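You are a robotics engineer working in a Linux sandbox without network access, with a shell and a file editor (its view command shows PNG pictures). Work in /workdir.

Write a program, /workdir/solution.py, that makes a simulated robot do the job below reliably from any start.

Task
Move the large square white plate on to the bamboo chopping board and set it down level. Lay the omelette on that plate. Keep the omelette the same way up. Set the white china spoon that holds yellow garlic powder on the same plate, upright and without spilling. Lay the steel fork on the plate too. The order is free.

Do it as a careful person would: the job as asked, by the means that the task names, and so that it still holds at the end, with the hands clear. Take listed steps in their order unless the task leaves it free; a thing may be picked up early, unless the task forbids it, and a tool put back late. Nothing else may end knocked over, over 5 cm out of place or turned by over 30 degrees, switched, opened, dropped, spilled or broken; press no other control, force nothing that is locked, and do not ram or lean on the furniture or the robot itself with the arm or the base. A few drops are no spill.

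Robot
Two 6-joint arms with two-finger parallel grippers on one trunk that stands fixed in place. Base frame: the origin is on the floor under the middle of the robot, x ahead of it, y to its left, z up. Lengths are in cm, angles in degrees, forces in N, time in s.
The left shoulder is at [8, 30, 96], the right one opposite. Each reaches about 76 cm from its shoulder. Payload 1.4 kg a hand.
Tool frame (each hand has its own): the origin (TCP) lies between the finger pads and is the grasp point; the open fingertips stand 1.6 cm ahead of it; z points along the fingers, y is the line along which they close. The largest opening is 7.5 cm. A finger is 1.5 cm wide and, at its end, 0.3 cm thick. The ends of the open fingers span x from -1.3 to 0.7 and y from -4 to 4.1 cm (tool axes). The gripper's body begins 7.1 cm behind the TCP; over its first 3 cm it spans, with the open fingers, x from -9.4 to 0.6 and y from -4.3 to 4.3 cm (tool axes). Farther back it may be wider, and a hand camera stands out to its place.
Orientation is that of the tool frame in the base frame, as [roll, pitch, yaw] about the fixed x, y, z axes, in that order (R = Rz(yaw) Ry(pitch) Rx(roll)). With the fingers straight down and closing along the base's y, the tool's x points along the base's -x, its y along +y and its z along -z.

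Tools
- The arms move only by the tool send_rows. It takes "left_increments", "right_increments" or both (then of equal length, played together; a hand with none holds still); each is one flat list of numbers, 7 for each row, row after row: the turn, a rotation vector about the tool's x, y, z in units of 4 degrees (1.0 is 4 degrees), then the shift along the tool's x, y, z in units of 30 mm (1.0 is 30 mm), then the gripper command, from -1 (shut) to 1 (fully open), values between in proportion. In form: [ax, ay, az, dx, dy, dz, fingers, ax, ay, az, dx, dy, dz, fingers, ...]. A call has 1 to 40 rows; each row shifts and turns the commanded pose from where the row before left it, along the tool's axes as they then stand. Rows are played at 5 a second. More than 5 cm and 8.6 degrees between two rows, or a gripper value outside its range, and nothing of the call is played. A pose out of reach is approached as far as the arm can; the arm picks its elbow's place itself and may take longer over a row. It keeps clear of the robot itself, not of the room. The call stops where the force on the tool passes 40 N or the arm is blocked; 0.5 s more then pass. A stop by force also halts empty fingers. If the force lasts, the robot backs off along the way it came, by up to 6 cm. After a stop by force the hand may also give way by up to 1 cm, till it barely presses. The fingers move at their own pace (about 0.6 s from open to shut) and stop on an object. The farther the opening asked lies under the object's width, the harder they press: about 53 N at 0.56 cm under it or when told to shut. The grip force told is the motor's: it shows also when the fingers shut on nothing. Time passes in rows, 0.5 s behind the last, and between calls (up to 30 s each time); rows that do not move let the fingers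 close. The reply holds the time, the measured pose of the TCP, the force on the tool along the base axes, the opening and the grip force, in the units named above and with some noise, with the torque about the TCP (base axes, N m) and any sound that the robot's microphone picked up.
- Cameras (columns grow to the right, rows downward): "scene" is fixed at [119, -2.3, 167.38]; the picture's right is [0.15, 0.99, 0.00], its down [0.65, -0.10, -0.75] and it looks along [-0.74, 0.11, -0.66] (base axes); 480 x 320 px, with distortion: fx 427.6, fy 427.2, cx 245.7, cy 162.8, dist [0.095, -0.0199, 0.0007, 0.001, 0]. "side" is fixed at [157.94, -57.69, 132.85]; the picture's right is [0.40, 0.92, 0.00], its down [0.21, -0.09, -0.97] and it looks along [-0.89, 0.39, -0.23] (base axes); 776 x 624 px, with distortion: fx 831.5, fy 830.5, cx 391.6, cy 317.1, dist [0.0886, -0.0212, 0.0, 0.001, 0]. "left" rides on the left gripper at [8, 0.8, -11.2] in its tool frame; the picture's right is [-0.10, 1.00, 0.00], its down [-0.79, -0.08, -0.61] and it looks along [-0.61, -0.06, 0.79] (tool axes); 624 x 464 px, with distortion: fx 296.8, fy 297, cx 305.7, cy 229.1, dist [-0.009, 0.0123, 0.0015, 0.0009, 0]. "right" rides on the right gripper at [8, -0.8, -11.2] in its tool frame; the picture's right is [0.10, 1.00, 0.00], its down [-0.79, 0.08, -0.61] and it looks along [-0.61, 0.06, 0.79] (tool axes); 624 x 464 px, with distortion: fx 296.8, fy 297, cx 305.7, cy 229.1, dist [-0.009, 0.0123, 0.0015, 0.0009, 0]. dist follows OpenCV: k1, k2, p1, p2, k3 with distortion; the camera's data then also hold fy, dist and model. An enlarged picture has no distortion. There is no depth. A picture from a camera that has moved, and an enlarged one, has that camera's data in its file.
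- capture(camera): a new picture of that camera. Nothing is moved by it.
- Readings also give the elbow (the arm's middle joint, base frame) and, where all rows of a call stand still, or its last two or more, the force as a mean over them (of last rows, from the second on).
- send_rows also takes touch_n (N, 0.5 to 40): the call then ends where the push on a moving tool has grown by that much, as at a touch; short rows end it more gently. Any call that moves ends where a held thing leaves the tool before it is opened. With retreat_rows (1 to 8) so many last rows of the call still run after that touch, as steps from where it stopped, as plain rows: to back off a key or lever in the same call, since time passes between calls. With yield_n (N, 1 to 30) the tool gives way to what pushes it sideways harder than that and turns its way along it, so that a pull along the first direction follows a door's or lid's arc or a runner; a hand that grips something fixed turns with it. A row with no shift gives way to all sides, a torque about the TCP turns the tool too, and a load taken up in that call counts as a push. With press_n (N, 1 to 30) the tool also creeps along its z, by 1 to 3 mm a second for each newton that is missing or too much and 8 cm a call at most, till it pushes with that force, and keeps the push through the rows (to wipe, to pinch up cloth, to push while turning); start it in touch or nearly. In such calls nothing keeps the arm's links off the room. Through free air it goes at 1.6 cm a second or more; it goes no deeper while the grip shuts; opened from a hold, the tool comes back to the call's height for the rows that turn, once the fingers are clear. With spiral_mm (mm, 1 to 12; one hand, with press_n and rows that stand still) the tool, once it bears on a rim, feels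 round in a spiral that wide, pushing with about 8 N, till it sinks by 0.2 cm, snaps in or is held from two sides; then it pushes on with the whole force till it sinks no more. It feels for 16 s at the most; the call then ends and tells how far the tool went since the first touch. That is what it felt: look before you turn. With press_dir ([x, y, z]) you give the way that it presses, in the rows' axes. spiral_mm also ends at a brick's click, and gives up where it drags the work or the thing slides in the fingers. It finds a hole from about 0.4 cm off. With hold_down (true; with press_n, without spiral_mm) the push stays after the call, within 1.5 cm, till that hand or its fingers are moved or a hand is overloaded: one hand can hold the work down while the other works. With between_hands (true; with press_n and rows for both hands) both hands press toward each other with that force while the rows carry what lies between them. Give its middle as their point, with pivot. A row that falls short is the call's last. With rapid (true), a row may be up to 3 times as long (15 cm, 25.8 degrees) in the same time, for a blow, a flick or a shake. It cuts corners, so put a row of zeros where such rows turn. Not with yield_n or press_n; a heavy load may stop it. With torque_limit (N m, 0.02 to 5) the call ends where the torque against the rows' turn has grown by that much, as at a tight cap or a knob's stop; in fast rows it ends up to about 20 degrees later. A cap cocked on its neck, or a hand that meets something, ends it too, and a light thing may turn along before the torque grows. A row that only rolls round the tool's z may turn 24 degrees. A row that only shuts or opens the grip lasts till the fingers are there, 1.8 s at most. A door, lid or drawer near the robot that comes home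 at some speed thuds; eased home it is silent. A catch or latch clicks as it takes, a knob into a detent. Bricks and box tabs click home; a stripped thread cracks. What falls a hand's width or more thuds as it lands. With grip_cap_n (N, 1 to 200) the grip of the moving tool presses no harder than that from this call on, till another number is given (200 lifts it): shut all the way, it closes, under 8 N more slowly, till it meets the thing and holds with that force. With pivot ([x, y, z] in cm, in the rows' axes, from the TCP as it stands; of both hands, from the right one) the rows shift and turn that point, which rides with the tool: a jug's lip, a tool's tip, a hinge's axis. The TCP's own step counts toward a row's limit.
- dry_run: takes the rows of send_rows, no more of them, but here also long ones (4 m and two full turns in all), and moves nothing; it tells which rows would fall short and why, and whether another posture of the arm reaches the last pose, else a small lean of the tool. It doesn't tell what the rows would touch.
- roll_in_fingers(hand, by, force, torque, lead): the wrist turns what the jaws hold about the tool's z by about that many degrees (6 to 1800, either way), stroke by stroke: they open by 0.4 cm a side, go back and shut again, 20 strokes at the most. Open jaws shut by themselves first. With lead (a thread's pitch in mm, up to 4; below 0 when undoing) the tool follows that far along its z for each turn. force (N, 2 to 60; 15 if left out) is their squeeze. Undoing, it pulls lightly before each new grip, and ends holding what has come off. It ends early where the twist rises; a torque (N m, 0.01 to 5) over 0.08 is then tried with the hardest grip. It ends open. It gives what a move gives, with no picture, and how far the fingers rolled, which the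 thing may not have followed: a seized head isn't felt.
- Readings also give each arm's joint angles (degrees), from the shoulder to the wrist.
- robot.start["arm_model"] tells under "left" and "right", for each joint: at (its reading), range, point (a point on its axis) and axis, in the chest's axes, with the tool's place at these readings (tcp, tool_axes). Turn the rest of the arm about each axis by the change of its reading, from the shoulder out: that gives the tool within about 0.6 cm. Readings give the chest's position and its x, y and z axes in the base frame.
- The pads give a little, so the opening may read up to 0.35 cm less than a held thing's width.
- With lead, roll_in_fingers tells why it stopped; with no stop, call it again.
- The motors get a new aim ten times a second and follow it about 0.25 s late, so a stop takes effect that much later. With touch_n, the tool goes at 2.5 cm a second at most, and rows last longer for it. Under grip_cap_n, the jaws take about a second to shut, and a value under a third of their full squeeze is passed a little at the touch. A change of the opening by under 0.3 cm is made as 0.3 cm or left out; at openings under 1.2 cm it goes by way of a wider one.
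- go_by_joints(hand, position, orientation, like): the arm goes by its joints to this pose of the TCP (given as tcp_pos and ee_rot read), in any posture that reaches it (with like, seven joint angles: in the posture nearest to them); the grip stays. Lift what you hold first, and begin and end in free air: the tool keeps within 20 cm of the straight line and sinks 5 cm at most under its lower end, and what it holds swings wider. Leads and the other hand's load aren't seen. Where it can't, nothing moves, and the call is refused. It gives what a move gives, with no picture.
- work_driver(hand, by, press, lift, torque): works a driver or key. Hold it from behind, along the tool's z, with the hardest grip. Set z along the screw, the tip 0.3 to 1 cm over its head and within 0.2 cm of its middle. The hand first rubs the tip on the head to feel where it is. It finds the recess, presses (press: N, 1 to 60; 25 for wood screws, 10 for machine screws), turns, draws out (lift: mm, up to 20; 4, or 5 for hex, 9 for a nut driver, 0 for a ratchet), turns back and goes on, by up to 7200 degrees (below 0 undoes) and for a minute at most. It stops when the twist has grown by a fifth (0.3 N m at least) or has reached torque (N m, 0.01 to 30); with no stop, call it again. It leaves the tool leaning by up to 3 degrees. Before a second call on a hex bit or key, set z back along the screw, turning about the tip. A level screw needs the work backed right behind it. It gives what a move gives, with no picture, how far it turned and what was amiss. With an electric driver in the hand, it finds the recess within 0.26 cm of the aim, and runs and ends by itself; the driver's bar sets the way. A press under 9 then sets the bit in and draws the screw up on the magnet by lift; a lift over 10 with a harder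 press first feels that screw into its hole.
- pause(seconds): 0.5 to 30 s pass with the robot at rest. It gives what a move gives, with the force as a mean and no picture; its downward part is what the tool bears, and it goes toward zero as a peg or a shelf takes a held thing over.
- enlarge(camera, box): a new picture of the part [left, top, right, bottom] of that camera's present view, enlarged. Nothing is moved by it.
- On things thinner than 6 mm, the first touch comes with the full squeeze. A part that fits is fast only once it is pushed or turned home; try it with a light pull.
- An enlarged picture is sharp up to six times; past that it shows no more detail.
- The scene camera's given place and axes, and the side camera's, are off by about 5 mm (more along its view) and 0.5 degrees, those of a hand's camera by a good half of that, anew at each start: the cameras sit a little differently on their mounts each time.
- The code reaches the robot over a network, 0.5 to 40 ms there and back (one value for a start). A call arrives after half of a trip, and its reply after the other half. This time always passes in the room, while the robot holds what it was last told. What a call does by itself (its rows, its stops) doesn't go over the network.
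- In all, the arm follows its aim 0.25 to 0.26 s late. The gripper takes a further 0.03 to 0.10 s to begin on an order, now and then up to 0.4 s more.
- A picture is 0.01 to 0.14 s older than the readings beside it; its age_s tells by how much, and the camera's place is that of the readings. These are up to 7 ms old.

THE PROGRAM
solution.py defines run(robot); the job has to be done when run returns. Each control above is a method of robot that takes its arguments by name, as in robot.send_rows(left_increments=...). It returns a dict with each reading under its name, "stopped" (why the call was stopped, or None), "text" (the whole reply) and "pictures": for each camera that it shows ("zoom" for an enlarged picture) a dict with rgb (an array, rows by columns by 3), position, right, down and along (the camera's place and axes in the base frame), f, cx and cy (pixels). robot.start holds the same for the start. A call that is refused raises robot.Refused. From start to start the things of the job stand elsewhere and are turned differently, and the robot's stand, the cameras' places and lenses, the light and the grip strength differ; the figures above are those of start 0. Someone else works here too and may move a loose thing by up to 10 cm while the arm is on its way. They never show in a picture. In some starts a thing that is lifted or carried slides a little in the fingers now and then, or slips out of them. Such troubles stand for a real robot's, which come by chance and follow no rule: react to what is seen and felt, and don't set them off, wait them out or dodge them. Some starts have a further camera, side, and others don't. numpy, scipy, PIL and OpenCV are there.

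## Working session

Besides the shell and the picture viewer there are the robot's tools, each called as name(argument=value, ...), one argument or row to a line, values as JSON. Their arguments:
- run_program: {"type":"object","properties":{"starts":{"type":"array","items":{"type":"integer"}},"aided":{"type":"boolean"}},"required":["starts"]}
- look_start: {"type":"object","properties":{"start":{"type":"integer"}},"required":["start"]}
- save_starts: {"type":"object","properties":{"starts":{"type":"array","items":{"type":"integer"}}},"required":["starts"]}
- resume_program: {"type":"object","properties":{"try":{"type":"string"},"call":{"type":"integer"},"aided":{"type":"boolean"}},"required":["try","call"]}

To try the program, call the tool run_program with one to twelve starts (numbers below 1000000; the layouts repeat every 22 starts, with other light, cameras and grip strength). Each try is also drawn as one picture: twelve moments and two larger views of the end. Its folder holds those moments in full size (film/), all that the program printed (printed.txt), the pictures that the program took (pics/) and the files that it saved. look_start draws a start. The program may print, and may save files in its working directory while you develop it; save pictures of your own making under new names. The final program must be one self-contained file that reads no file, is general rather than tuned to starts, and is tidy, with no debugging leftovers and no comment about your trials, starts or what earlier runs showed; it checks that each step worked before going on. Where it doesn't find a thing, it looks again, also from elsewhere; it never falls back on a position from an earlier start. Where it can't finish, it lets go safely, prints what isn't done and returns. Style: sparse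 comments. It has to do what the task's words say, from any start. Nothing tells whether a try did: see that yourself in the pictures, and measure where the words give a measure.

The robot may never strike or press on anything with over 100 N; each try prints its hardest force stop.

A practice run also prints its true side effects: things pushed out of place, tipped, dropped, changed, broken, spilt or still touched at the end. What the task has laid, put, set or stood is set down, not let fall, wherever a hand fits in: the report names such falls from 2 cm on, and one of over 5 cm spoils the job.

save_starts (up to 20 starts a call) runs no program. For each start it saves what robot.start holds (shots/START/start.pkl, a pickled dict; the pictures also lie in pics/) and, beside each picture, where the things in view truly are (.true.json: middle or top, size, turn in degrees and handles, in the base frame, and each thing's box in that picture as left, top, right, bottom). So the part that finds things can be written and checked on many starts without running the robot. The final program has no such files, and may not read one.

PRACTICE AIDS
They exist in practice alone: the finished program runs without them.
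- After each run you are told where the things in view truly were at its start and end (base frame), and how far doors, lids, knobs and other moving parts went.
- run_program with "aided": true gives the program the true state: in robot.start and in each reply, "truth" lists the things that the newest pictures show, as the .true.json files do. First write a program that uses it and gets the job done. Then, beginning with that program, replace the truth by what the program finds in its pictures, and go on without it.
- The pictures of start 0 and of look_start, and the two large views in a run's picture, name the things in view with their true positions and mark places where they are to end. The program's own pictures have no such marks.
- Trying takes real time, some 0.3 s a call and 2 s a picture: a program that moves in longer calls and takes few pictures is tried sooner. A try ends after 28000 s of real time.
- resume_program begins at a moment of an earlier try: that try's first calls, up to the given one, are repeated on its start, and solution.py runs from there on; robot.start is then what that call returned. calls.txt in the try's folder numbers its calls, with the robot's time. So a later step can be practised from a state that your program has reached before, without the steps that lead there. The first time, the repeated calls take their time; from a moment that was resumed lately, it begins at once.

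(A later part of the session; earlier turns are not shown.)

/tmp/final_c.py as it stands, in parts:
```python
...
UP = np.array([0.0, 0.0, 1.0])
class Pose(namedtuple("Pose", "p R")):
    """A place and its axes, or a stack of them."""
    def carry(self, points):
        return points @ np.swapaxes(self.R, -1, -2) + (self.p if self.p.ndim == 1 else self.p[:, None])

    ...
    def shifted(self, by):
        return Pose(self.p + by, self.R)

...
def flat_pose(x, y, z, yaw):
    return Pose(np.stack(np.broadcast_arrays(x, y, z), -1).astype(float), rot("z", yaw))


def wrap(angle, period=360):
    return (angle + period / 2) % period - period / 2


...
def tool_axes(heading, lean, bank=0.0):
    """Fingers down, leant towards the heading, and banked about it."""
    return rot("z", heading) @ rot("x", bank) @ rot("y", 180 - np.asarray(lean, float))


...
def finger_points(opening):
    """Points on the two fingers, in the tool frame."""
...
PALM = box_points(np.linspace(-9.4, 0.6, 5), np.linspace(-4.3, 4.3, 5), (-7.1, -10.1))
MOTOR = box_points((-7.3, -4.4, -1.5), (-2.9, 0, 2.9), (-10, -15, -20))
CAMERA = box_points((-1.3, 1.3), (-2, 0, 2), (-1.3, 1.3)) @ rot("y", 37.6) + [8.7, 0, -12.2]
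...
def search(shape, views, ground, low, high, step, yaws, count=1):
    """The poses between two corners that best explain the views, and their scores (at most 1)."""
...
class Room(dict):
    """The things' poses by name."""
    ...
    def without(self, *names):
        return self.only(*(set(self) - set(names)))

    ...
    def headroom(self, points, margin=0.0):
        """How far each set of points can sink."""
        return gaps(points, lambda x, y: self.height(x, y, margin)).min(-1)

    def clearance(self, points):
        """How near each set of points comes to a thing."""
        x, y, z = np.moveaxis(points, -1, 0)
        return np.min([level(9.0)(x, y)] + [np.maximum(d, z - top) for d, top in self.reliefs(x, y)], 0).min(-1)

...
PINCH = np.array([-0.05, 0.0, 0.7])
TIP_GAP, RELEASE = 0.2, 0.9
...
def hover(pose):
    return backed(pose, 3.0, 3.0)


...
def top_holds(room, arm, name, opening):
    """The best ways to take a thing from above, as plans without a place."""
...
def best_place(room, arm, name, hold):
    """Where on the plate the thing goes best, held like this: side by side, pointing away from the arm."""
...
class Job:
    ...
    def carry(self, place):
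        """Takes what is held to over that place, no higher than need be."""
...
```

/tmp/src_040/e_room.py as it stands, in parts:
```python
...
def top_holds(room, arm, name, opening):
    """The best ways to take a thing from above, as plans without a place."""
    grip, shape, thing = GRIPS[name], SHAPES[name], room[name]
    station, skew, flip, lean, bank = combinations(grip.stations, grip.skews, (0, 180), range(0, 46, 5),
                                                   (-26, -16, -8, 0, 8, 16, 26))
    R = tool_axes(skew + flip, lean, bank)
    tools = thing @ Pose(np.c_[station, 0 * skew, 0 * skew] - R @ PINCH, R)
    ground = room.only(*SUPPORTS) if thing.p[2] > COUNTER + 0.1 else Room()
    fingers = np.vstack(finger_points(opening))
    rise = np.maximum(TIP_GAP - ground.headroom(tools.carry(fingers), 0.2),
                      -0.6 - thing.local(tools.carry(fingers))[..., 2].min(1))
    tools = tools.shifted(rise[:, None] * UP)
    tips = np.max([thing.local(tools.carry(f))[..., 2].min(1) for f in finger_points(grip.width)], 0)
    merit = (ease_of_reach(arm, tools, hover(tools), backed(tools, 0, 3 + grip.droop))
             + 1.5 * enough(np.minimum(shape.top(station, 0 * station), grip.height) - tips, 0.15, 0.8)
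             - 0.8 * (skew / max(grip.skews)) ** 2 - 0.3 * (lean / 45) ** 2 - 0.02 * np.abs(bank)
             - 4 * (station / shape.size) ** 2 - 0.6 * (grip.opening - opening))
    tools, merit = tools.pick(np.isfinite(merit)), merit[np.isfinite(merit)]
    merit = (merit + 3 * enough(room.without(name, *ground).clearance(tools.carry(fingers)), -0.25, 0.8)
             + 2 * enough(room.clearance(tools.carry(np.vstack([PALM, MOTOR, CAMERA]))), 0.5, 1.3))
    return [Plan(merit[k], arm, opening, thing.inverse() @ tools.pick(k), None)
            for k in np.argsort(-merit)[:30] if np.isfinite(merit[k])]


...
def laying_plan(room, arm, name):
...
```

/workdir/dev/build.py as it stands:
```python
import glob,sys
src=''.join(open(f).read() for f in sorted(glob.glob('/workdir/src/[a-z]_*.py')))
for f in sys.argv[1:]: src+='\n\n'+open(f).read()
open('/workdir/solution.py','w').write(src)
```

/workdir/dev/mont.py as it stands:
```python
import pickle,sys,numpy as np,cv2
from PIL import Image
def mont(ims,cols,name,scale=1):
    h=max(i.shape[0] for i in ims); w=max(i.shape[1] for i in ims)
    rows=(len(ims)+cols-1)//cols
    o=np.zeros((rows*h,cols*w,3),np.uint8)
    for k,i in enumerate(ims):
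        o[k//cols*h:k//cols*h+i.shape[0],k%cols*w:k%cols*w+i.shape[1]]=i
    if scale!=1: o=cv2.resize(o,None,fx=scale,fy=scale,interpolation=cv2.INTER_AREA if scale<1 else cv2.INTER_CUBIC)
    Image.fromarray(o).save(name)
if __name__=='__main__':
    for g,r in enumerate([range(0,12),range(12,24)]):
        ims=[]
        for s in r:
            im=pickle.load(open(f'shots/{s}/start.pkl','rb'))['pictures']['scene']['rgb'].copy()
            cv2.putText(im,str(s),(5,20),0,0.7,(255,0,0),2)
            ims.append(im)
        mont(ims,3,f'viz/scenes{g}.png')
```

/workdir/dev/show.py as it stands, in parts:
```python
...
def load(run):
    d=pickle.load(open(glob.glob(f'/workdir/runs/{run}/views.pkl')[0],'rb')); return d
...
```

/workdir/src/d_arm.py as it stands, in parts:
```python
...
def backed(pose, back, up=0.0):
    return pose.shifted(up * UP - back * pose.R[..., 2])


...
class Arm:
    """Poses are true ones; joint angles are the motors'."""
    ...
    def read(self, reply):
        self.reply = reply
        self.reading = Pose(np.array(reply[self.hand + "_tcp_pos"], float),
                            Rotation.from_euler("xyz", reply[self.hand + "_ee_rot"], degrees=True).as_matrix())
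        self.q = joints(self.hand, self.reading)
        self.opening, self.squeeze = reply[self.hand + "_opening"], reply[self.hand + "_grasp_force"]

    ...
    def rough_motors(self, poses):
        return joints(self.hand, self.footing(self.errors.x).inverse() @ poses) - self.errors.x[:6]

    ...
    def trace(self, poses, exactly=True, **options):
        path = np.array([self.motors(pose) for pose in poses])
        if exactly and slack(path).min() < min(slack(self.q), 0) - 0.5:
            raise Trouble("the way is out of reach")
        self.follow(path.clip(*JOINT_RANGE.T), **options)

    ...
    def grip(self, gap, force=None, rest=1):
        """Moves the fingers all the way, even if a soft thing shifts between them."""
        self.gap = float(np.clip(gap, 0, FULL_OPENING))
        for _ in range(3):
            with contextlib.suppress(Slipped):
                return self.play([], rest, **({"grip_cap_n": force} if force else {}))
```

```bash
cd /workdir; cat dev/lib.py | head -30; cat > dev/sp1.py <<'E'
import sys,glob,pickle
src=''.join(open(f).read() for f in sorted(glob.glob('/workdir/src/[a-z]_*.py')))
exec(src+open('/workdir/dev/tp.py').read())
import re
class R: pass
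def setup(run):
    r=R(); r.start=pickle.load(open('/workdir/shots/516/start.pkl','rb')); arm=Arm(r,'left')
    t=open(f'/workdir/runs/{run}/trace.txt').read()
    arm.errors.x=np.array(re.search(r'calibrate left \[([^\]]*)\]',t)[1].split(),float)
    F=pickle.load(open(f'/workdir/runs/{run}/views.pkl','rb'))['finds']
    f=[f for f in F if f['name']=='spoon' and len(f['ids'])==2 and not f['held'] and 'fork' in f['room'] and f['room']['fork'][0][2]>92][0]
    return arm,Room({k:Pose(*v) for k,v in f['room'].items()})
if __name__=='__main__':
  for run in ('043_start509','040_start400'):
    arm,room=setup(run); thing=room['spoon']; print(run,thing.p,thing.yaw)
    for bank in (0,-4,-8):
      print('bank',bank)
      for flip in (0,180):
        for skew in range(-90,91,10):
            lean=np.arange(0,61,5.); Rr=tool_axes(skew+flip+0*lean,lean,bank+0*lean)
            tools=thing@Pose(-Rr@PINCH,Rr); fingers=np.vstack(finger_points(6))
            tools=tools.shifted((TIP_GAP-Room().headroom(tools.carry(fingers)))[:,None]*UP)
            rm=np.min([arm.room(p) for p in (tools,hover(tools),backed(tools,0,3))],0)
            body=tools.carry(np.vstack([PALM,MOTOR,CAMERA]))[...,2].min(1)-90
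            if rm.max()>-3 and abs(skew)<=60: print(flip,skew,rm.round(0),body[[7,9,10]].round(1))
E
python3 dev/sp1.py
```

```text
import glob,pickle,json,sys,time
sys.path.insert(0,'/workdir/dev')
for _f in sorted(glob.glob('/workdir/src/[a-z]_*.py'))+['/workdir/dev/tp.py']: exec(compile(open(_f).read(),_f,'exec'))
from mont import mont
043_start509 [62.48 37.08 90.  ] -88.00000000000001
bank 0
0 40 [-13. -11.  -9.  -7.  -7.  -7.  -7.  -7.  -7.  -7.  17.  28.  34.] [5.3 2.8 1.6]
0 50 [-13. -10.  -8.  -7.  -7.  -7.  -7.  -7.  13.  28.  38.  45.  41.] [5.3 2.8 1.6]
0 60 [-13. -10.  -7.  -7.  -7.  -7.  -7.  12.  28.  40.  49.  52.  49.] [5.3 2.8 1.6]
180 -60 [-12.  -9.  -7.  -7.  -7.  -7.  -7.  24.  38.  48.  57.  62.  60.] [5.3 2.8 1.6]
180 -50 [-13.  -9.  -7.  -7.  -7.  -7.  -7.  15.  31.  42.  51.  53.  50.] [5.3 2.8 1.6]
180 -40 [-13. -10.  -7.  -7.  -7.  -7.  -7.  -7.  19.  32.  41.  45.  41.] [5.3 2.8 1.6]
180 -30 [-13. -11.  -9.  -7.  -7.  -7.  -7.  -7.  -7.  10.  24.  34.  34.] [5.3 2.8 1.6]
180 -20 [-13. -12. -10.  -8.  -7.  -7.  -7.  -7.  -7.  -7.  -7.  -7.   9.] [5.3 2.8 1.6]
bank -4
0 40 [-16. -14. -12. -10.  -8.  -7.  -7.  -7.  -7.  -7.  -7.  15.  27.] [5.3 2.9 1.6]
0 50 [-15. -13. -10.  -8.  -7.  -7.  -7.  -7.  -7.  16.  30.  40.  39.] [5.3 2.9 1.6]
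0 60 [-15. -12.  -9.  -7.  -7.  -7.  -7.  -7.  20.  33.  44.  50.  47.] [5.3 2.9 1.6]
180 -60 [-11.  -8.  -7.  -7.  -7.  -7.   9.  29.  41.  51.  59.  65.  63.] [5.3 2.9 1.6]
180 -50 [-11.  -8.  -7.  -7.  -7.  -7.  -6.  23.  36.  46.  54.  56.  52.] [5.3 2.9 1.6]
180 -40 [-11.  -8.  -7.  -7.  -7.  -7.  -7.  13.  28.  38.  46.  47.  43.] [5.3 2.9 1.6]
180 -30 [-11.  -8.  -7.  -7.  -7.  -7.  -7.  -7.  10.  24.  34.  40.  35.] [5.3 2.9 1.6]
180 -20 [-11.  -9.  -7.  -7.  -7.  -7.  -7.  -7.  -7.  -7.   1.  15.  23.] [5.3 2.9 1.6]
bank -8
0 40 [-19. -17. -15. -13. -11.  -9.  -7.  -7.  -7.  -7.  -7.  -7.  15.] [5.4 3.  1.7]
0 50 [-18. -15. -13. -10.  -8.  -7.  -7.  -7.  -7.  -7.  20.  34.  37.] [5.4 3.  1.7]
0 60 [-17. -14. -11.  -8.  -7.  -7.  -7.  -7.   5.  27.  39.  47.  44.] [5.4 3.  1.7]
180 -60 [-10.  -7.  -7.  -7.  -7.  -7.  17.  33.  44.  53.  61.  68.  66.] [5.4 3.  1.7]
180 -50 [-10.  -7.  -7.  -7.  -7.  -7.  14.  30.  41.  50.  57.  58.  55.] [5.4 3.  1.7]
180 -40 [-9. -7. -7. -7. -7. -7.  6. 24. 35. 43. 51. 49. 45.] [5.4 3.  1.7]
180 -30 [-8. -7. -7. -7. -7. -7. -7. 11. 25. 34. 41. 42. 37.] [5.4 3.  1.7]
180 -20 [-8. -7. -7. -7. -7. -7. -7. -7. -7. 12. 21. 27. 31.] [5.4 3.  1.7]
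040_start400 [61.56 49.4  90.  ] 108.00000000000003
bank 0
0 -60 [-12.  -8.  -7.  -7.  -7.  -7.  -7.  -7.  18.  33.  44.  53.  52.] [5.3 2.8 1.6]
0 -50 [-12.  -9.  -7.  -7.  -7.  -7.  -7.  -7.  -7.  22.  35.  44.  43.] [5.3 2.8 1.6]
0 -40 [-12. -10.  -7.  -7.  -7.  -7.  -7.  -7.  -7.  -7.  17.  29.  35.] [5.3 2.8 1.6]
0 -30 [-12. -10.  -9.  -7.  -7.  -7.  -7.  -7.  -7.  -7.  -7.  -7.   6.] [5.3 2.8 1.6]
180 40 [-12. -10.  -7.  -7.  -7.  -7.  -7.  -7.  -7.  -7.  14.  27.  37.] [5.3 2.8 1.6]
180 50 [-12.  -9.  -7.  -7.  -7.  -7.  -7.  -7.  -7.  20.  33.  43.  46.] [5.3 2.8 1.6]
180 60 [-12.  -8.  -7.  -7.  -7.  -7.  -7.  -7.  17.  33.  44.  53.  56.] [5.3 2.8 1.6]
bank -4
0 -60 [-10.  -7.  -7.  -7.  -7.  -7.  -7.  -5.  25.  38.  48.  56.  55.] [5.3 2.9 1.6]
0 -50 [-10.  -7.  -7.  -7.  -7.  -7.  -7.  -7.  14.  29.  40.  48.  45.] [5.3 2.9 1.6]
0 -40 [-10.  -7.  -7.  -7.  -7.  -7.  -7.  -7.  -7.  13.  26.  36.  37.] [5.3 2.9 1.6]
0 -30 [-10.  -8.  -7.  -7.  -7.  -7.  -7.  -7.  -7.  -7.  -7.   9.  22.] [5.3 2.9 1.6]
180 40 [-15. -12. -10.  -8.  -7.  -7.  -7.  -7.  -7.  -7.  -7.  17.  30.] [5.3 2.9 1.6]
180 50 [-14. -11.  -8.  -7.  -7.  -7.  -7.  -7.  -7.   6.  26.  38.  44.] [5.3 2.9 1.6]
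180 60 [-14. -10.  -7.  -7.  -7.  -7.  -7.  -7.   3.  26.  39.  49.  53.] [5.3 2.9 1.6]
bank -8
0 -60 [-9. -7. -7. -7. -7. -7. -7. 13. 30. 42. 51. 58. 57.] [5.4 3.  1.7]
0 -50 [-8. -7. -7. -7. -7. -7. -7.  2. 24. 35. 44. 51. 47.] [5.4 3.  1.7]
0 -40 [-8. -7. -7. -7. -7. -7. -7. -7. 10. 24. 34. 42. 38.] [5.4 3.  1.7]
0 -30 [-7. -7. -7. -7. -7. -7. -7. -7. -7. -7. 14. 24. 31.] [5.4 3.  1.7]
180 40 [-17. -15. -13. -10.  -8.  -7.  -7.  -7.  -7.  -7.  -7.  -7.  21.] [5.4 3.  1.7]
180 50 [-16. -14. -11.  -8.  -7.  -7.  -7.  -7.  -7.  -7.  16.  32.  42.] [5.4 3.  1.7]
180 60 [-15. -12.  -9.  -7.  -7.  -7.  -7.  -7.  -7.  19.  34.  45.  51.] [5.4 3.  1.7]
```

```bash
cd /workdir; python3 - <<'E'
p='src/e_room.py'; s=open(p).read()
def sub(a,b):
    global s
    assert s.count(a)==1,a; s=s.replace(a,b)
sub("(0, 180), range(0, 46, 5),","(0, 180), range(0, 51, 5),")
sub("- 0.3 * (lean / 45) ** 2 - 0.02 * np.abs(bank)","- 0.3 * (lean / 45) ** 2 - 0.04 * grip.width * np.abs(bank)")
open(p,'w').write(s)
E
cat > dev/sp2.py <<'E'
import sys; sys.path.insert(0,'/workdir/dev')
exec(open('/workdir/dev/sp1.py').read().split("if __name__")[0])
for run,yaws in (('043_start509',(-86,-90,-94)),('040_start400',(93,97,101)),('025_start201',(-90,)),('041_start61',(None,)),('041_start67',(None,)),('039_start436',(None,))):
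    try: arm,room=setup(run)
    except Exception as e: print(run,repr(e)); continue
    for y in yaws:
      for dx in (0,0.8):
        r=Room(room)
        r['spoon']=flat_pose(*(room['spoon'].p+[dx,0,0]),y or room['spoon'].yaw)
        v=laying_plan(r,arm,'spoon')
        print(run,y,dx,v and f"m={v.merit:.2f} lean={np.degrees(np.arcsin(-v.hold.R[2,0])):.0f} bank={np.degrees(np.arcsin(v.hold.R[2,1])):.0f} skew={wrap(v.hold.yaw,180):.0f} z={v.hold.p[2]:.2f} place={v.place.p} {v.place.yaw:.0f}")
E
python3 dev/sp2.py
```

```text
043_start509 -86 0 m=-1.46 lean=45 bank=0 skew=40 z=1.79 place=[56.42 19.9  92.81] -16
043_start509 -86 0.8 m=-1.80 lean=50 bank=0 skew=40 z=1.73 place=[55.46 20.18 92.99] -36
043_start509 -90 0 m=-2.00 lean=50 bank=0 skew=40 z=1.73 place=[55.46 20.18 92.99] -36
043_start509 -90 0.8 m=-3.17 lean=44 bank=8 skew=32 z=2.23 place=[56.42 19.9  92.8 ] -16
043_start509 -94 0 m=-1.79 lean=35 bank=0 skew=-40 z=1.88 place=[55.46 20.18 92.8 ] 164
043_start509 -94 0.8 m=-2.69 lean=35 bank=-8 skew=-24 z=2.32 place=[55.46 20.18 92.8 ] 164
040_start400 93 0 m=-1.09 lean=45 bank=0 skew=-30 z=1.79 place=[55.91 21.81 93.1 ] -15
040_start400 93 0.8 m=-1.11 lean=50 bank=0 skew=-30 z=1.73 place=[55.91 21.81 93.09] -15
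040_start400 97 0 m=-1.11 lean=50 bank=0 skew=-30 z=1.73 place=[55.91 21.81 93.09] -15
040_start400 97 0.8 m=-1.19 lean=45 bank=0 skew=-40 z=1.79 place=[55.78 21.33 92.8 ] -25
040_start400 101 0 m=-1.19 lean=45 bank=0 skew=-40 z=1.79 place=[55.78 21.33 92.8 ] -25
040_start400 101 0.8 m=-1.26 lean=50 bank=0 skew=-40 z=1.73 place=[55.78 21.33 92.8 ] -25
025_start201 -90 0 m=-2.63 lean=50 bank=0 skew=40 z=1.73 place=[54.56 22.6  93.36] -35
025_start201 -90 0.8 m=-3.39 lean=35 bank=-8 skew=-24 z=2.32 place=[54.43 22.12 92.92] 165
041_start61 None 0 m=-0.13 lean=25 bank=0 skew=0 z=1.92 place=[54.56 21.28 92.99] 165
041_start61 None 0.8 m=-0.13 lean=25 bank=0 skew=0 z=1.92 place=[54.56 21.28 92.99] 165
041_start67 None 0 m=-0.78 lean=35 bank=0 skew=20 z=1.88 place=[56.71  5.99 93.15] 150
041_start67 None 0.8 m=-0.78 lean=35 bank=0 skew=20 z=1.88 place=[56.71  5.99 93.15] 150
039_start436 None 0 m=-0.77 lean=40 bank=0 skew=30 z=1.84 place=[52.24 17.36 92.87] -21
039_start436 None 0.8 m=-0.77 lean=40 bank=0 skew=30 z=1.84 place=[52.24 17.36 92.87] -21
```

```bash
cd /workdir; cat > dev/sp3.py <<'E'
import sys; sys.path.insert(0,'/workdir/dev')
exec(open('/workdir/dev/sp1.py').read().split("if __name__")[0])
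arm,room=setup('043_start509'); room['spoon']=flat_pose(62.3,37.05,90,-90)
print({k:(v.p.round(1),round(float(v.yaw))) for k,v in room.items()})
for v in top_holds(room,arm,'spoon',6.0)[:14]:
    m,p=best_place(room,arm,'spoon',v.hold)
    t=room['spoon']@v.hold
    print(f"m={v.merit:.2f} +{m:.2f} lean={np.degrees(np.arcsin(-v.hold.R[2,0])):.0f} bank={np.degrees(np.arcsin(v.hold.R[2,1])):.0f} yaw={v.hold.yaw:.0f} place={p.p} {p.yaw:.0f} room {arm.room(p@v.hold):.0f} q={arm.rough_motors(p@v.hold).round()} body {room.without('spoon').clearance(p.carry(v.hold.carry(np.vstack([PALM,MOTOR,CAMERA])))):.2f} take {room.clearance(t.carry(np.vstack([PALM,MOTOR,CAMERA]))):.2f}")
E
python3 dev/sp3.py
```

```text
{'board': (array([54.3, 17. , 90. ]), 0), 'plate': (array([54.7, 15.7, 91.8]), -1), 'scale': (array([55.4, -8. , 90. ]), 0), 'spoon': (array([62.3, 37. , 90. ]), -90), 'omelette': (array([52.8, 11.8, 92.9]), -5), 'fork': (array([55.3, 16.1, 93.3]), 164)}
m=-1.23 +-0.63 lean=50 bank=0 yaw=-140 place=[55.46 20.18 92.99] -36 room 73 q=[-14.  19. 102.  11. -14. -10.] body 1.03 take 2.98
m=-2.64 +-0.00 lean=35 bank=-8 yaw=-24 place=[55.46 20.18 92.8 ] 164 room 31 q=[-4. 39. 62. 57. 28. 36.] body 4.07 take 1.33
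m=-3.02 +-0.36 lean=30 bank=-8 yaw=-35 place=[55.46 20.18 92.8 ] -176 room 30 q=[-5. 40. 60. 58. 21. 26.] body 4.95 take 2.15
m=-3.04 +-0.00 lean=40 bank=8 yaw=-147 place=[56.42 19.9  92.8 ] -16 room 41 q=[-19.  36.  69.  47. -31. -30.] body 2.39 take 5.04
m=-3.10 +-0.06 lean=44 bank=8 yaw=-148 place=[56.42 19.9  92.8 ] -16 room 50 q=[-20.  32.  77.  38. -34. -28.] body 1.69 take 4.53
m=-3.18 +-0.77 lean=49 bank=8 yaw=-149 place=[55.6  20.66 92.8 ] -36 room 68 q=[-16.  20. 100.  13. -20.  -6.] body 0.93 take 3.89
m=-3.29 +-0.09 lean=35 bank=-8 yaw=-34 place=[55.46 20.18 92.8 ] 174 room 31 q=[-4. 39. 62. 57. 28. 36.] body 4.07 take 0.99
m=-3.71 +-0.50 lean=49 bank=8 yaw=-159 place=[55.6  20.66 92.8 ] -26 room 68 q=[-16.  20. 100.  13. -20.  -6.] body 0.93 take 3.69
m=-4.59 +-0.00 lean=40 bank=-8 yaw=-13 place=[55.46 20.18 92.8 ] 164 room 49 q=[-4. 30. 78. 39. 26. 24.] body 3.07 take 0.51
```

```bash
cd /workdir; python3 dev/build.py dev/tp.py dev/trace.py; python3 -c "import solution"
```

```text
(no output)
```

run_program(
  starts=[509,201,421,443,400,422,444,516],
  aided=true,
)

```text
start 509: the program ran to its end; ended at 274 s after 166 calls; force stops 0; side effects: none; picture: runs/047_start509/film.png
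truly, at the start (base frame, cm): square dinner plate middle [55.0, -7.0, 93.1], turned -90.0 degrees; chopping board top [55.7, 15.5, 91.7], turned 0.0 degrees; omelette middle [51.5, 38.0, 91.0]; china garlic spoon middle [62.0, 39.9, 91.4], turned -90.0 degrees; fork middle [43.0, 42.0, 91.1], turned -90.0 degrees; kitchen scale tare button middle [44.4, -12.5, 91.9], slid to -0.0 (shut 0.0, open 0.2); bamboo chopping board middle [54.0, 18.0, 90.9], turned 0.0 degrees; kitchen scale middle [53.0, -7.0, 90.9], turned -90.0 degrees; top right island drawer middle [62.7, -13.0, 77.9], slid to 0.0 (shut 0.0, open 47.5); island cupboard door middle [42.9, 44.9, 51.0], turned to 0.0 degrees (shut 0.0, open 108.0); second right island drawer middle [62.7, -13.0, 63.5], slid to 0.0 (shut 0.0, open 47.5)
truly, at the end (base frame, cm): square dinner plate middle [54.3, 16.8, 93.0], turned -90.0 degrees; chopping board top [55.7, 15.5, 91.7], turned 0.0 degrees; omelette middle [52.2, 12.7, 93.6]; china garlic spoon middle [53.4, 22.2, 93.9], turned -29.0 degrees; fork middle [54.8, 16.9, 94.1], turned 163.0 degrees; bamboo chopping board middle [54.0, 18.0, 90.9], turned 0.0 degrees; kitchen scale tare button middle [44.4, -12.5, 91.9], slid to -0.0 (shut 0.0, open 0.2)
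truly, parts that move: kitchen scale tare button slides from 0 (shut) to 2 (open) mm: -0 at the start, -0 to -0 on the way, -0 at the end; top right island drawer slides from 0 (shut) to 475 (open) mm: 0 at the start, 0 to 0 on the way, 0 at the end; island cupboard door turns from 0 (shut) to 108 (open) degrees: 0 at the start, 0 to 0 on the way, 0 at the end; second right island drawer slides from 0 (shut) to 475 (open) mm: 0 at the start, 0 to 0 on the way, 0 at the end

real 621

start 201: the program ran to its end; ended at 399 s after 236 calls; force stops 0; side effects: none; picture: runs/047_start201/film.png
truly, at the start (base frame, cm): square dinner plate middle [55.0, -7.0, 93.1], turned -90.0 degrees; chopping board top [55.7, 15.5, 91.7], turned 0.0 degrees; omelette middle [51.5, 38.0, 91.0]; china garlic spoon middle [62.0, 39.9, 91.4], turned -90.0 degrees; fork middle [43.0, 42.0, 91.1], turned -90.0 degrees; kitchen scale tare button middle [44.4, -12.5, 91.9], slid to -0.0 (shut 0.0, open 0.2); bamboo chopping board middle [54.0, 18.0, 90.9], turned 0.0 degrees; kitchen scale middle [53.0, -7.0, 90.9], turned -90.0 degrees; top right island drawer middle [62.7, -13.0, 77.9], slid to 0.0 (shut 0.0, open 47.5); island cupboard door middle [42.9, 44.9, 51.0], turned to 0.0 degrees (shut 0.0, open 108.0); second right island drawer middle [62.7, -13.0, 63.5], slid to 0.0 (shut 0.0, open 47.5)
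truly, at the end (base frame, cm): square dinner plate middle [54.2, 16.3, 93.0], turned -90.0 degrees; chopping board top [55.7, 15.5, 91.7], turned 0.0 degrees; omelette middle [51.9, 12.5, 93.6]; china garlic spoon middle [56.8, 20.6, 93.9], turned 167.0 degrees; fork middle [54.5, 17.5, 94.2], turned 164.0 degrees; bamboo chopping board middle [54.0, 18.0, 90.9], turned 0.0 degrees; kitchen scale tare button middle [44.4, -12.5, 91.9], slid to -0.0 (shut 0.0, open 0.2)
truly, parts that move: kitchen scale tare button slides from 0 (shut) to 2 (open) mm: -0 at the start, -0 to -0 on the way, -0 at the end; top right island drawer slides from 0 (shut) to 475 (open) mm: 0 at the start, 0 to 0 on the way, 0 at the end; island cupboard door turns from 0 (shut) to 108 (open) degrees: 0 at the start, 0 to 0 on the way, 0 at the end; second right island drawer slides from 0 (shut) to 475 (open) mm: 0 at the start, 0 to 0 on the way, 0 at the end
 commanded pose is now the measured one
#121 lay . fork !! Slipped stopped in row 7 (left hand): the held thing left the tool; the commanded pose is n
#176 lay . spoon !! Lost the spoon has been moved
#195 lay . spoon !! Lost the spoon has been moved
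real 888

start 421: the program ran to its end; ended at 288 s after 161 calls; force stops 0; side effects: none; picture: runs/047_start421/film.png
truly, at the start (base frame, cm): square dinner plate middle [55.0, -7.0, 93.1], turned -90.0 degrees; chopping board top [55.7, 15.5, 91.7], turned 0.0 degrees; omelette middle [51.5, 38.0, 91.0]; china garlic spoon middle [62.0, 39.9, 91.4], turned -90.0 degrees; fork middle [43.0, 42.0, 91.1], turned -90.0 degrees; kitchen scale tare button middle [44.4, -12.5, 91.9], slid to -0.0 (shut 0.0, open 0.2); bamboo chopping board middle [54.0, 18.0, 90.9], turned 0.0 degrees; kitchen scale middle [53.0, -7.0, 90.9], turned -90.0 degrees; top right island drawer middle [62.7, -13.0, 77.9], slid to 0.0 (shut 0.0, open 47.5); island cupboard door middle [42.9, 44.9, 51.0], turned to 0.0 degrees (shut 0.0, open 108.0); second right island drawer middle [62.7, -13.0, 63.5], slid to 0.0 (shut 0.0, open 47.5)
truly, at the end (base frame, cm): square dinner plate middle [54.7, 16.5, 93.0], turned -90.0 degrees; chopping board top [55.7, 15.5, 91.7], turned 0.0 degrees; omelette middle [52.5, 12.6, 93.6]; china garlic spoon middle [53.8, 22.4, 94.0], turned -26.0 degrees; fork middle [55.4, 17.3, 94.1], turned 164.0 degrees; bamboo chopping board middle [54.0, 18.0, 90.9], turned 0.0 degrees
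truly, parts that move: kitchen scale tare button slides from 0 (shut) to 2 (open) mm: -0 at the start, -0 to -0 on the way, -0 at the end; top right island drawer slides from 0 (shut) to 475 (open) mm: 0 at the start, 0 to 0 on the way, 0 at the end; island cupboard door turns from 0 (shut) to 108 (open) degrees: 0 at the start, 0 to 0 on the way, 0 at the end; second right island drawer slides from 0 (shut) to 475 (open) mm: 0 at the start, 0 to 0 on the way, 0 at the end

real 686

start 443: the program ran to its end; ended at 319 s after 186 calls; force stops 0; side effects: none; picture: runs/047_start443/film.png
truly, at the start (base frame, cm): square dinner plate middle [55.0, -7.0, 93.1], turned -90.0 degrees; chopping board top [55.7, 15.5, 91.7], turned 0.0 degrees; omelette middle [51.5, 38.0, 91.0]; china garlic spoon middle [62.0, 39.9, 91.4], turned -90.0 degrees; fork middle [43.0, 42.0, 91.1], turned -90.0 degrees; kitchen scale tare button middle [44.4, -12.5, 91.9], slid to -0.0 (shut 0.0, open 0.2); bamboo chopping board middle [54.0, 18.0, 90.9], turned 0.0 degrees; kitchen scale middle [53.0, -7.0, 90.9], turned -90.0 degrees; top right island drawer middle [62.7, -13.0, 77.9], slid to 0.0 (shut 0.0, open 47.5); island cupboard door middle [42.9, 44.9, 51.0], turned to 0.0 degrees (shut 0.0, open 108.0); second right island drawer middle [62.7, -13.0, 63.5], slid to 0.0 (shut 0.0, open 47.5)
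truly, at the end (base frame, cm): square dinner plate middle [54.6, 16.7, 93.0], turned -92.0 degrees; chopping board top [55.7, 15.5, 91.7], turned 0.0 degrees; omelette middle [52.6, 13.1, 93.5]; china garlic spoon middle [55.4, 22.0, 93.9], turned -46.0 degrees; fork middle [55.6, 17.9, 94.1], turned 166.0 degrees; bamboo chopping board middle [54.0, 18.0, 90.9], turned 0.0 degrees; kitchen scale tare button middle [44.4, -12.5, 91.9], slid to -0.0 (shut 0.0, open 0.2)
truly, parts that move: kitchen scale tare button slides from 0 (shut) to 2 (open) mm: -0 at the start, -0 to -0 on the way, -0 at the end; top right island drawer slides from 0 (shut) to 475 (open) mm: 0 at the start, 0 to 0 on the way, 0 at the end; island cupboard door turns from 0 (shut) to 108 (open) degrees: 0 at the start, 0 to 0 on the way, 0 at the end; second right island drawer slides from 0 (shut) to 475 (open) mm: 0 at the start, 0 to 0 on the way, 0 at the end
#176 lay . spoon !! Lost the spoon is not in the fingers
real 740

start 400: the program ran to its end; ended at 419 s after 259 calls; force stops 0; side effects: none; picture: runs/047_start400/film.png
truly, at the start (base frame, cm): square dinner plate middle [55.0, -7.0, 93.1], turned -90.0 degrees; chopping board top [55.7, 15.5, 91.7], turned 0.0 degrees; omelette middle [51.5, 38.0, 91.0]; china garlic spoon middle [61.9, 47.1, 91.4], turned 97.0 degrees; fork middle [46.0, 55.9, 91.1], turned -74.0 degrees; kitchen scale tare button middle [44.4, -12.5, 91.9], slid to -0.0 (shut 0.0, open 0.2); bamboo chopping board middle [54.0, 18.0, 90.9], turned 0.0 degrees; kitchen scale middle [53.0, -7.0, 90.9], turned -90.0 degrees; top right island drawer middle [62.7, -13.0, 77.9], slid to 0.0 (shut 0.0, open 47.5); island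 cupboard door middle [42.9, 44.9, 51.0], turned to 0.0 degrees (shut 0.0, open 108.0); second right island drawer middle [62.7, -13.0, 63.5], slid to 0.0 (shut 0.0, open 47.5)
truly, at the end (base frame, cm): square dinner plate middle [54.0, 16.6, 93.0], turned -90.0 degrees; chopping board top [55.7, 15.5, 91.7], turned 0.0 degrees; omelette middle [52.0, 12.6, 93.6]; china garlic spoon middle [54.1, 21.2, 93.9], turned -15.0 degrees; fork middle [53.9, 17.1, 94.2], turned 165.0 degrees; bamboo chopping board middle [54.0, 18.0, 90.9], turned 0.0 degrees; kitchen scale tare button middle [44.4, -12.5, 91.9], slid to -0.0 (shut 0.0, open 0.2)
truly, parts that move: kitchen scale tare button slides from 0 (shut) to 2 (open) mm: -0 at the start, -0 to -0 on the way, -0 at the end; top right island drawer slides from 0 (shut) to 475 (open) mm: 0 at the start, 0 to 0 on the way, 0 at the end; island cupboard door turns from 0 (shut) to 108 (open) degrees: 0 at the start, 0 to 0 on the way, 0 at the end; second right island drawer slides from 0 (shut) to 475 (open) mm: 0 at the start, 0 to 0 on the way, 0 at the end
#141 lay . spoon !! Lost the spoon has been moved
#160 lay . spoon !! Lost the spoon has been moved
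#179 lay . spoon !! Lost the spoon has been moved
#198 lay . spoon !! Lost the spoon has been moved
#217 lay . spoon !! Lost the spoon has been moved
real 898

start 422: the program ran to its end; ended at 444 s after 270 calls; force stops 0; side effects: none; picture: runs/047_start422/film.png
truly, at the start (base frame, cm): square dinner plate middle [55.0, -7.0, 93.1], turned -90.0 degrees; chopping board top [55.7, 15.5, 91.7], turned 0.0 degrees; omelette middle [51.5, 38.0, 91.0]; china garlic spoon middle [61.9, 47.1, 91.4], turned 97.0 degrees; fork middle [46.0, 55.9, 91.1], turned -74.0 degrees; kitchen scale tare button middle [44.4, -12.5, 91.9], slid to -0.0 (shut 0.0, open 0.2); bamboo chopping board middle [54.0, 18.0, 90.9], turned 0.0 degrees; kitchen scale middle [53.0, -7.0, 90.9], turned -90.0 degrees; top right island drawer middle [62.7, -13.0, 77.9], slid to 0.0 (shut 0.0, open 47.5); island cupboard door middle [42.9, 44.9, 51.0], turned to 0.0 degrees (shut 0.0, open 108.0); second right island drawer middle [62.7, -13.0, 63.5], slid to 0.0 (shut 0.0, open 47.5)
truly, at the end (base frame, cm): square dinner plate middle [55.0, 16.6, 93.0], turned -90.0 degrees; chopping board top [55.7, 15.5, 91.7], turned 0.0 degrees; omelette middle [53.1, 12.1, 93.6]; china garlic spoon middle [56.6, 20.6, 93.9], turned -27.0 degrees; fork middle [55.7, 16.9, 94.1], turned 164.0 degrees; bamboo chopping board middle [54.0, 18.0, 90.9], turned 0.0 degrees; kitchen scale tare button middle [44.4, -12.5, 91.9], slid to -0.0 (shut 0.0, open 0.2)
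truly, parts that move: kitchen scale tare button slides from 0 (shut) to 2 (open) mm: -0 at the start, -0 to -0 on the way, -0 at the end; top right island drawer slides from 0 (shut) to 475 (open) mm: 0 at the start, 0 to 0 on the way, 0 at the end; island cupboard door turns from 0 (shut) to 108 (open) degrees: 0 at the start, 0 to 0 on the way, 0 at the end; second right island drawer slides from 0 (shut) to 475 (open) mm: 0 at the start, 0 to 0 on the way, 0 at the end
ide left (60.24 52.11 94.59 y-112) !! Trouble the way is out of reach
#218 lay . spoon !! Trouble the way is out of reach
#231 glide left (60.24 52.03 94.59 y-112) !! Trouble the way is out of reach
#231 lay . spoon !! Trouble the way is out of reach
real 960

start 444: the program ran to its end; ended at 335 s after 190 calls; force stops 0; side effects: none; picture: runs/047_start444/film.png
truly, at the start (base frame, cm): square dinner plate middle [55.0, -7.0, 93.1], turned -90.0 degrees; chopping board top [55.7, 15.5, 91.7], turned 0.0 degrees; omelette middle [51.5, 38.0, 91.0]; china garlic spoon middle [61.9, 47.1, 91.4], turned 97.0 degrees; fork middle [46.0, 55.9, 91.1], turned -74.0 degrees; kitchen scale tare button middle [44.4, -12.5, 91.9], slid to -0.0 (shut 0.0, open 0.2); bamboo chopping board middle [54.0, 18.0, 90.9], turned 0.0 degrees; kitchen scale middle [53.0, -7.0, 90.9], turned -90.0 degrees; top right island drawer middle [62.7, -13.0, 77.9], slid to 0.0 (shut 0.0, open 47.5); island cupboard door middle [42.9, 44.9, 51.0], turned to 0.0 degrees (shut 0.0, open 108.0); second right island drawer middle [62.7, -13.0, 63.5], slid to 0.0 (shut 0.0, open 47.5)
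truly, at the end (base frame, cm): square dinner plate middle [54.2, 16.5, 93.0], turned -90.0 degrees; chopping board top [55.7, 15.5, 91.7], turned 0.0 degrees; omelette middle [52.1, 12.5, 93.6]; china garlic spoon middle [53.2, 22.1, 93.9], turned -25.0 degrees; fork middle [53.6, 17.1, 94.2], turned 164.0 degrees; bamboo chopping board middle [54.0, 18.0, 90.9], turned 0.0 degrees; kitchen scale tare button middle [44.4, -12.5, 91.9], slid to -0.0 (shut 0.0, open 0.2)
truly, parts that move: kitchen scale tare button slides from 0 (shut) to 2 (open) mm: -0 at the start, -0 to -0 on the way, -0 at the end; top right island drawer slides from 0 (shut) to 475 (open) mm: 0 at the start, 0 to 0 on the way, 0 at the end; island cupboard door turns from 0 (shut) to 108 (open) degrees: 0 at the start, 0 to 0 on the way, 0 at the end; second right island drawer slides from 0 (shut) to 475 (open) mm: 0 at the start, 0 to 0 on the way, 0 at the end
#115 lay . fork !! Lost the fork is not in the fingers
real 738

start 516: the program ran to its end; ended at 275 s after 160 calls; force stops 0; side effects: none; picture: runs/047_start516/film.png
truly, at the start (base frame, cm): square dinner plate middle [50.0, -12.0, 93.1], turned -90.0 degrees; chopping board top [50.7, 10.5, 91.7], turned 0.0 degrees; omelette middle [46.5, 33.0, 91.0]; china garlic spoon middle [55.0, 39.7, 91.4], turned 38.0 degrees; fork middle [37.5, 43.9, 91.1], turned 83.0 degrees; bamboo chopping board middle [49.0, 13.0, 90.9], turned 0.0 degrees; kitchen scale tare button middle [39.4, -17.5, 91.9], slid to -0.0 (shut 0.0, open 0.2); kitchen scale middle [48.0, -12.0, 90.9], turned -90.0 degrees
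truly, at the end (base frame, cm): square dinner plate middle [48.8, 11.4, 93.0], turned -90.0 degrees; chopping board top [50.7, 10.5, 91.7], turned 0.0 degrees; omelette middle [47.9, 7.1, 93.6]; china garlic spoon middle [48.9, 16.8, 93.9], turned -24.0 degrees; fork middle [48.7, 12.4, 94.1], turned -21.0 degrees; kitchen scale tare button middle [39.4, -17.5, 91.9], slid to -0.0 (shut 0.0, open 0.2); bamboo chopping board middle [49.0, 13.0, 90.9], turned 0.0 degrees
truly, parts that move: kitchen scale tare button slides from 0 (shut) to 2 (open) mm: -0 at the start, -0 to -0 on the way, -0 at the end; top right island drawer slides from 0 (shut) to 475 (open) mm: 0 at the start, 0 to 0 on the way, 0 at the end; second right island drawer slides from 0 (shut) to 475 (open) mm: 0 at the start, 0 to 0 on the way, 0 at the end; island cupboard door turns from 0 (shut) to 108 (open) degrees: 0 at the start, 0 to 0 on the way, 0 at the end

real 630
```

```bash
cd /workdir; for s in 509 201 421 443 400 422 444; do echo == $s; awk '/next_thing . -> spoon/{p=1} p' runs/047_start$s/trace.txt | grep "close_in\|find spoon 2v\|!!\|grip (0, 15\|lower\|TRUE.*spoon" | grep -v "glide" | sed -E 's/ bias \[[^]]*\]//; s/ +/ /g; s/china garlic //; s/place=.*//; s/ F=.*//' | cut -c1-120 | head -19; done
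```

```text
== 509
#139 find spoon 2v (62.24 37.16 90.00 y-91) score 0.20 off [-0. 0.01 0. ] -1
#139 close_in . spoon -> plan m=-1.76 lean=50 bank=0 hold=(-0.44 -0.37 1.73 y-140) 
#143 find spoon 2v (62.16 36.84 90.00 y-83) score 0.15 off [-0.08 -0.31 0. ] 7
 TRUE #144 spoon [62.0, 39.9, 91.4] yaw -88.0 tilt 3
 TRUE #145 spoon [61.9, 39.8, 91.4] yaw -84.0 tilt 0
#145 lower miss [-0.14 0.16 -0.22] [0. 0.1 0.3] z=91.51
 TRUE #146 spoon [61.4, 39.5, 91.5] yaw -76.0 tilt 0
#146 grip (0, 15) o=4.28 f=13.4 z=91.64
#148 find spoon 2v (61.84 36.04 90.00 y-75) score -0.03 off [-0.24 -0.77 0. ] 1
 TRUE #149 spoon [61.2, 39.4, 92.0] yaw -76.0 tilt 1
 TRUE #150 spoon [61.5, 39.5, 93.0] yaw -76.0 tilt 0
 TRUE #151 spoon [53.4, 22.3, 96.6] yaw -29.0 tilt 0
#153 find spoon 2v (56.06 19.85 95.28 y-28) score -0.02 off [ 0.78 -0.6 0.08] 1
 TRUE #154 spoon [53.4, 22.3, 96.9] yaw -29.0 tilt 0
 TRUE #155 spoon [53.5, 22.1, 95.8] yaw -29.0 tilt 1
 TRUE #156 spoon [53.4, 22.2, 94.5] yaw -29.0 tilt 0
#156 lower miss [ 0.02 0.16 -0.06] [-0.2 -0.2 0.3] z=94.66
 TRUE #157 spoon [53.4, 22.2, 93.9] yaw -29.0 tilt 0
== 201
#172 find spoon 2v (61.08 39.40 90.00 y-98) score 0.21 off [-0.4 0.6 0. ] -9
#172 close_in . spoon -> plan m=-2.93 lean=50 bank=0 hold=(-0.44 -0.37 1.73 y-140) 
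#176 find spoon 2v (61.08 39.40 90.00 y118) score 0.12 off [-0.4 0.6 0. ] -153
#176 lay . spoon !! Lost the spoon has been moved
 TRUE #179 spoon [61.9, 39.9, 91.4] yaw -90.0 tilt 0
#191 find spoon 2v (61.12 39.16 90.00 y-97) score 0.21 off [-0.26 0.36 0. ] -7
#191 close_in . spoon -> plan m=-2.92 lean=50 bank=0 hold=(-0.44 -0.37 1.73 y-140) 
#195 find spoon 2v (61.36 39.00 90.00 y134) score 0.12 off [-0.02 0.2 0. ] -136
#195 lay . spoon !! Lost the spoon has been moved
 TRUE #198 spoon [61.4, 40.5, 91.4] yaw -92.0 tilt 0
#210 find spoon 2v (60.76 39.12 90.00 y-94) score 0.38 off [-0.05 -0.28 0. ] -2
#210 close_in . spoon -> plan m=-1.74 lean=35 bank=0 hold=(0.34 -0.28 1.88 y-40) 
#214 find spoon 2v (60.60 39.20 90.00 y-95) score 0.40 off [-0.21 -0.2 0. ] -3
#216 lower miss [-0.06 0.17 -0.27] [-0.1 0.1 0.1] z=91.41
 TRUE #217 spoon [61.4, 40.6, 91.5] yaw -93.0 tilt 0
#217 grip (0, 15) o=4.36 f=12.4 z=91.59
#219 find spoon 2v (60.68 39.28 90.00 y-95) score 0.32 off [-0.1 -0.22 0. ] -2
 TRUE #220 spoon [61.4, 40.6, 92.4] yaw -93.0 tilt 0
 TRUE #221 spoon [56.7, 21.0, 97.6] yaw 165.0 tilt 3
== 421
#135 find spoon 2v (62.40 37.76 90.00 y-91) score 0.19 off [ 0.06 -0.23 0. ] -2
#135 close_in . spoon -> plan m=-2.50 lean=50 bank=0 hold=(-0.44 -0.37 1.73 y-140) 
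#139 find spoon 2v (62.40 37.52 90.00 y-83) score 0.11 off [ 0.06 -0.47 0. ] 6
 TRUE #141 spoon [62.0, 39.9, 91.4] yaw -89.0 tilt 0
#141 lower miss [-0.07 0.09 -0.15] [ 0.2 -0.2 0.3] z=91.57
 TRUE #142 spoon [61.5, 39.6, 91.5] yaw -77.0 tilt 1
#142 grip (0, 15) o=4.28 f=14.9 z=91.58
#144 find spoon 2v (63.20 37.60 90.00 y-75) score -0.03 off [ 0.95 -0.14 0. ] 1
 TRUE #145 spoon [61.5, 39.6, 92.5] yaw -77.0 tilt 0
 TRUE #146 spoon [53.8, 23.1, 96.8] yaw -27.0 tilt 1
#148 find spoon 2v (56.96 21.18 95.42 y-31) score -0.01 off [ 0.98 -0.9 0.12] -4
 TRUE #149 spoon [53.8, 22.9, 97.0] yaw -27.0 tilt 1
 TRUE #150 spoon [53.9, 22.9, 96.2] yaw -27.0 tilt 1
 TRUE #151 spoon [54.0, 22.9, 95.1] yaw -27.0 tilt 1
#151 lower miss [0.11 0.09 0.14] [-0.4 -0.3 0.2] z=95.20
 TRUE #152 spoon [53.8, 22.4, 94.0] yaw -26.0 tilt 7
== 443
#137 find spoon 2v (63.20 37.68 90.00 y-86) score 0.27 off [ 0.17 -0.05 0. ] 3
#137 close_in . spoon -> plan m=-1.81 lean=45 bank=0 hold=(-0.41 -0.34 1.79 y-140) 
#141 find spoon 2v (63.36 37.28 90.00 y-83) score 0.16 off [ 0.33 -0.45 0. ] 7
#143 lower miss [-0.09 0.07 -0.06] [-0.2 0.3 0.4] z=91.73
 TRUE #144 spoon [61.7, 39.6, 91.5] yaw -79.0 tilt 0
#144 grip (0, 15) o=4.29 f=16.9 z=92.07
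#146 find spoon 2v (63.60 36.48 90.00 y-77) score 0.09 off [ 0.53 -0.99 0. ] 2
 TRUE #147 spoon [61.6, 39.6, 92.9] yaw -79.0 tilt 0
 TRUE #148 spoon [54.5, 22.7, 95.7] yaw -17.0 tilt 34
#150 find spoon 2v (54.71 20.83 95.44 y19) score -0.05 off [-2.58 -0.96 3.54] 36
 TRUE #151 spoon [54.7, 22.7, 95.9] yaw -17.0 tilt 34
 TRUE #152 spoon [54.6, 22.7, 94.1] yaw -17.0 tilt 34
 TRUE #153 spoon [54.7, 22.6, 93.8] yaw -15.0 tilt 27
 TRUE #154 spoon [54.8, 22.6, 93.8] yaw -14.0 tilt 24
#154 lower miss [0.26 0.14 0.35] [-0. -1. 0.5] z=95.30
 TRUE #155 spoon [55.0, 22.5, 94.0] yaw -11.0 tilt 14
#169 find spoon 2v (57.88 21.99 92.89 y-6) score 0.40 off [0.04 0.21 1.29] 4
#169 close_in . spoon -> plan m=-0.44 lean=25 bank=0 hold=(-0.27 0.23 2.29 y-180) 
#173 find spoon 2v (57.72 21.91 92.90 y-6) score 0.35 off [-0.12 0.13 1.3 ] 4
== 400
#137 find spoon 2v (61.72 49.12 90.00 y95) score 0.21 off [-0.05 -0.15 0. ] -2
#137 close_in . spoon -> plan m=-0.83 lean=50 bank=0 hold=(-0.49 0.28 1.73 y150) 
#141 find spoon 2v (61.72 49.20 90.00 y70) score 0.15 off [-0.05 -0.07 0. ] -27
#141 lay . spoon !! Lost the spoon has been moved
#156 find spoon 2v (61.76 49.20 90.00 y95) score 0.22 off [-0.01 -0.07 0. ] -2
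#156 close_in . spoon -> plan m=-0.83 lean=50 bank=0 hold=(-0.49 0.28 1.73 y150) 
#160 find spoon 2v (61.76 49.16 90.00 y70) score 0.14 off [-0.01 -0.11 0. ] -27
#160 lay . spoon !! Lost the spoon has been moved
#175 find spoon 2v (61.80 49.20 90.00 y97) score 0.20 off [ 0.03 -0.07 0. ] -0
#175 close_in . spoon -> plan m=-0.83 lean=50 bank=0 hold=(-0.49 0.28 1.73 y150) 
#179 find spoon 2v (61.80 49.36 90.00 y70) score 0.14 off [0.03 0.09 0. ] -27
#179 lay . spoon !! Lost the spoon has been moved
#194 find spoon 2v (61.68 49.20 90.00 y97) score 0.21 off [-0.09 -0.07 0. ] -0
#194 close_in . spoon -> plan m=-0.83 lean=50 bank=0 hold=(-0.49 0.28 1.73 y150) 
#198 find spoon 2v (61.76 49.12 90.00 y69) score 0.13 off [-0.01 -0.15 0. ] -28
#198 lay . spoon !! Lost the spoon has been moved
#213 find spoon 2v (61.80 49.24 90.00 y95) score 0.24 off [ 0.03 -0.03 0. ] -2
#213 close_in . spoon -> plan m=-0.83 lean=50 bank=0 hold=(-0.49 0.28 1.73 y150) 
#217 find spoon 2v (61.68 49.16 90.00 y71) score 0.12 off [-0.09 -0.11 0. ] -26
== 422
#138 find spoon 2v (60.32 48.44 90.00 y94) score 0.06 off [-0.65 -0.37 0. ] -3
#138 close_in . spoon -> plan m=-0.60 lean=50 bank=0 hold=(-0.53 0.19 1.73 y160) 
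#142 find spoon 2v (60.40 47.88 90.00 y102) score 0.01 off [-0.57 -0.93 0. ] 5
#142 lay . spoon !! Lost the spoon is not to be seen
 TRUE #144 spoon [61.5, 47.4, 91.4] yaw 94.0 tilt 11
 TRUE #145 spoon [61.3, 47.8, 91.4] yaw 96.0 tilt 0
#157 find spoon 2v (59.76 49.00 90.00 y92) score 0.06 off [-0.64 -0.52 0. ] -4
#157 close_in . spoon -> plan m=-0.60 lean=50 bank=0 hold=(-0.53 0.19 1.73 y160) 
#161 find spoon 2v (59.76 48.36 90.00 y100) score 0.01 off [-0.64 -1.16 0. ] 4
#161 lay . spoon !! Lost the spoon is not to be seen
#176 find spoon 2v (59.76 48.76 90.00 y90) score 0.05 off [-0.64 -0.76 0. ] -6
#176 close_in . spoon -> plan m=-0.60 lean=50 bank=0 hold=(-0.53 0.19 1.73 y160) 
#180 find spoon 2v (59.52 48.52 90.00 y87) score 0.00 off [-0.88 -1. 0. ] -9
#180 lay . spoon !! Lost the spoon is not to be seen
#195 find spoon 2v (59.76 48.76 90.00 y97) score 0.08 off [-0.64 -0.76 0. ] 1
#195 close_in . spoon -> plan m=-0.60 lean=50 bank=0 hold=(-0.53 0.19 1.73 y160) 
#199 find spoon 2v (59.52 48.12 90.00 y105) score 0.04 off [-0.88 -1.4 0. ] 9
#201 lower miss [-0.11 0.16 -0.32] [-0.2 0.4 0.2] z=91.21
 TRUE #202 spoon [61.3, 51.1, 91.5] yaw 75.0 tilt 1
== 444
#163 find spoon 2v (61.56 49.44 90.00 y99) score 0.23 off [-0.13 -0.14 0. ] 2
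#163 close_in . spoon -> plan m=-0.83 lean=50 bank=0 hold=(-0.49 0.28 1.73 y150) 
#167 find spoon 2v (61.56 49.44 90.00 y91) score 0.16 off [-0.13 -0.14 0. ] -6
#169 lower miss [ 0.01 -0.26 -0.38] [ 0.2 0.4 -0.5] z=91.35
 TRUE #170 spoon [62.1, 46.9, 91.5] yaw 95.0 tilt 0
#170 grip (0, 15) o=4.3 f=13.8 z=91.34
#172 find spoon 2v (62.04 49.36 90.00 y94) score 0.14 off [ 0.09 -0.03 0. ] -1
 TRUE #173 spoon [62.0, 46.9, 92.4] yaw 94.0 tilt 0
 TRUE #174 spoon [62.2, 46.9, 92.9] yaw 95.0 tilt 0
 TRUE #175 spoon [53.2, 22.4, 97.7] yaw -24.0 tilt 1
#177 find spoon 2v (55.93 23.13 96.39 y171) score -0.07 off [1.05 0.78 0.19] -165
 TRUE #178 spoon [53.3, 22.2, 97.9] yaw -24.0 tilt 0
 TRUE #179 spoon [53.5, 22.2, 95.5] yaw -24.0 tilt 0
 TRUE #180 spoon [53.3, 22.2, 94.6] yaw -24.0 tilt 0
#180 lower miss [-0.03 0.16 -0.01] [-0. -0. 0.2] z=94.57
 TRUE #181 spoon [53.2, 22.1, 93.9] yaw -25.0 tilt 2
```

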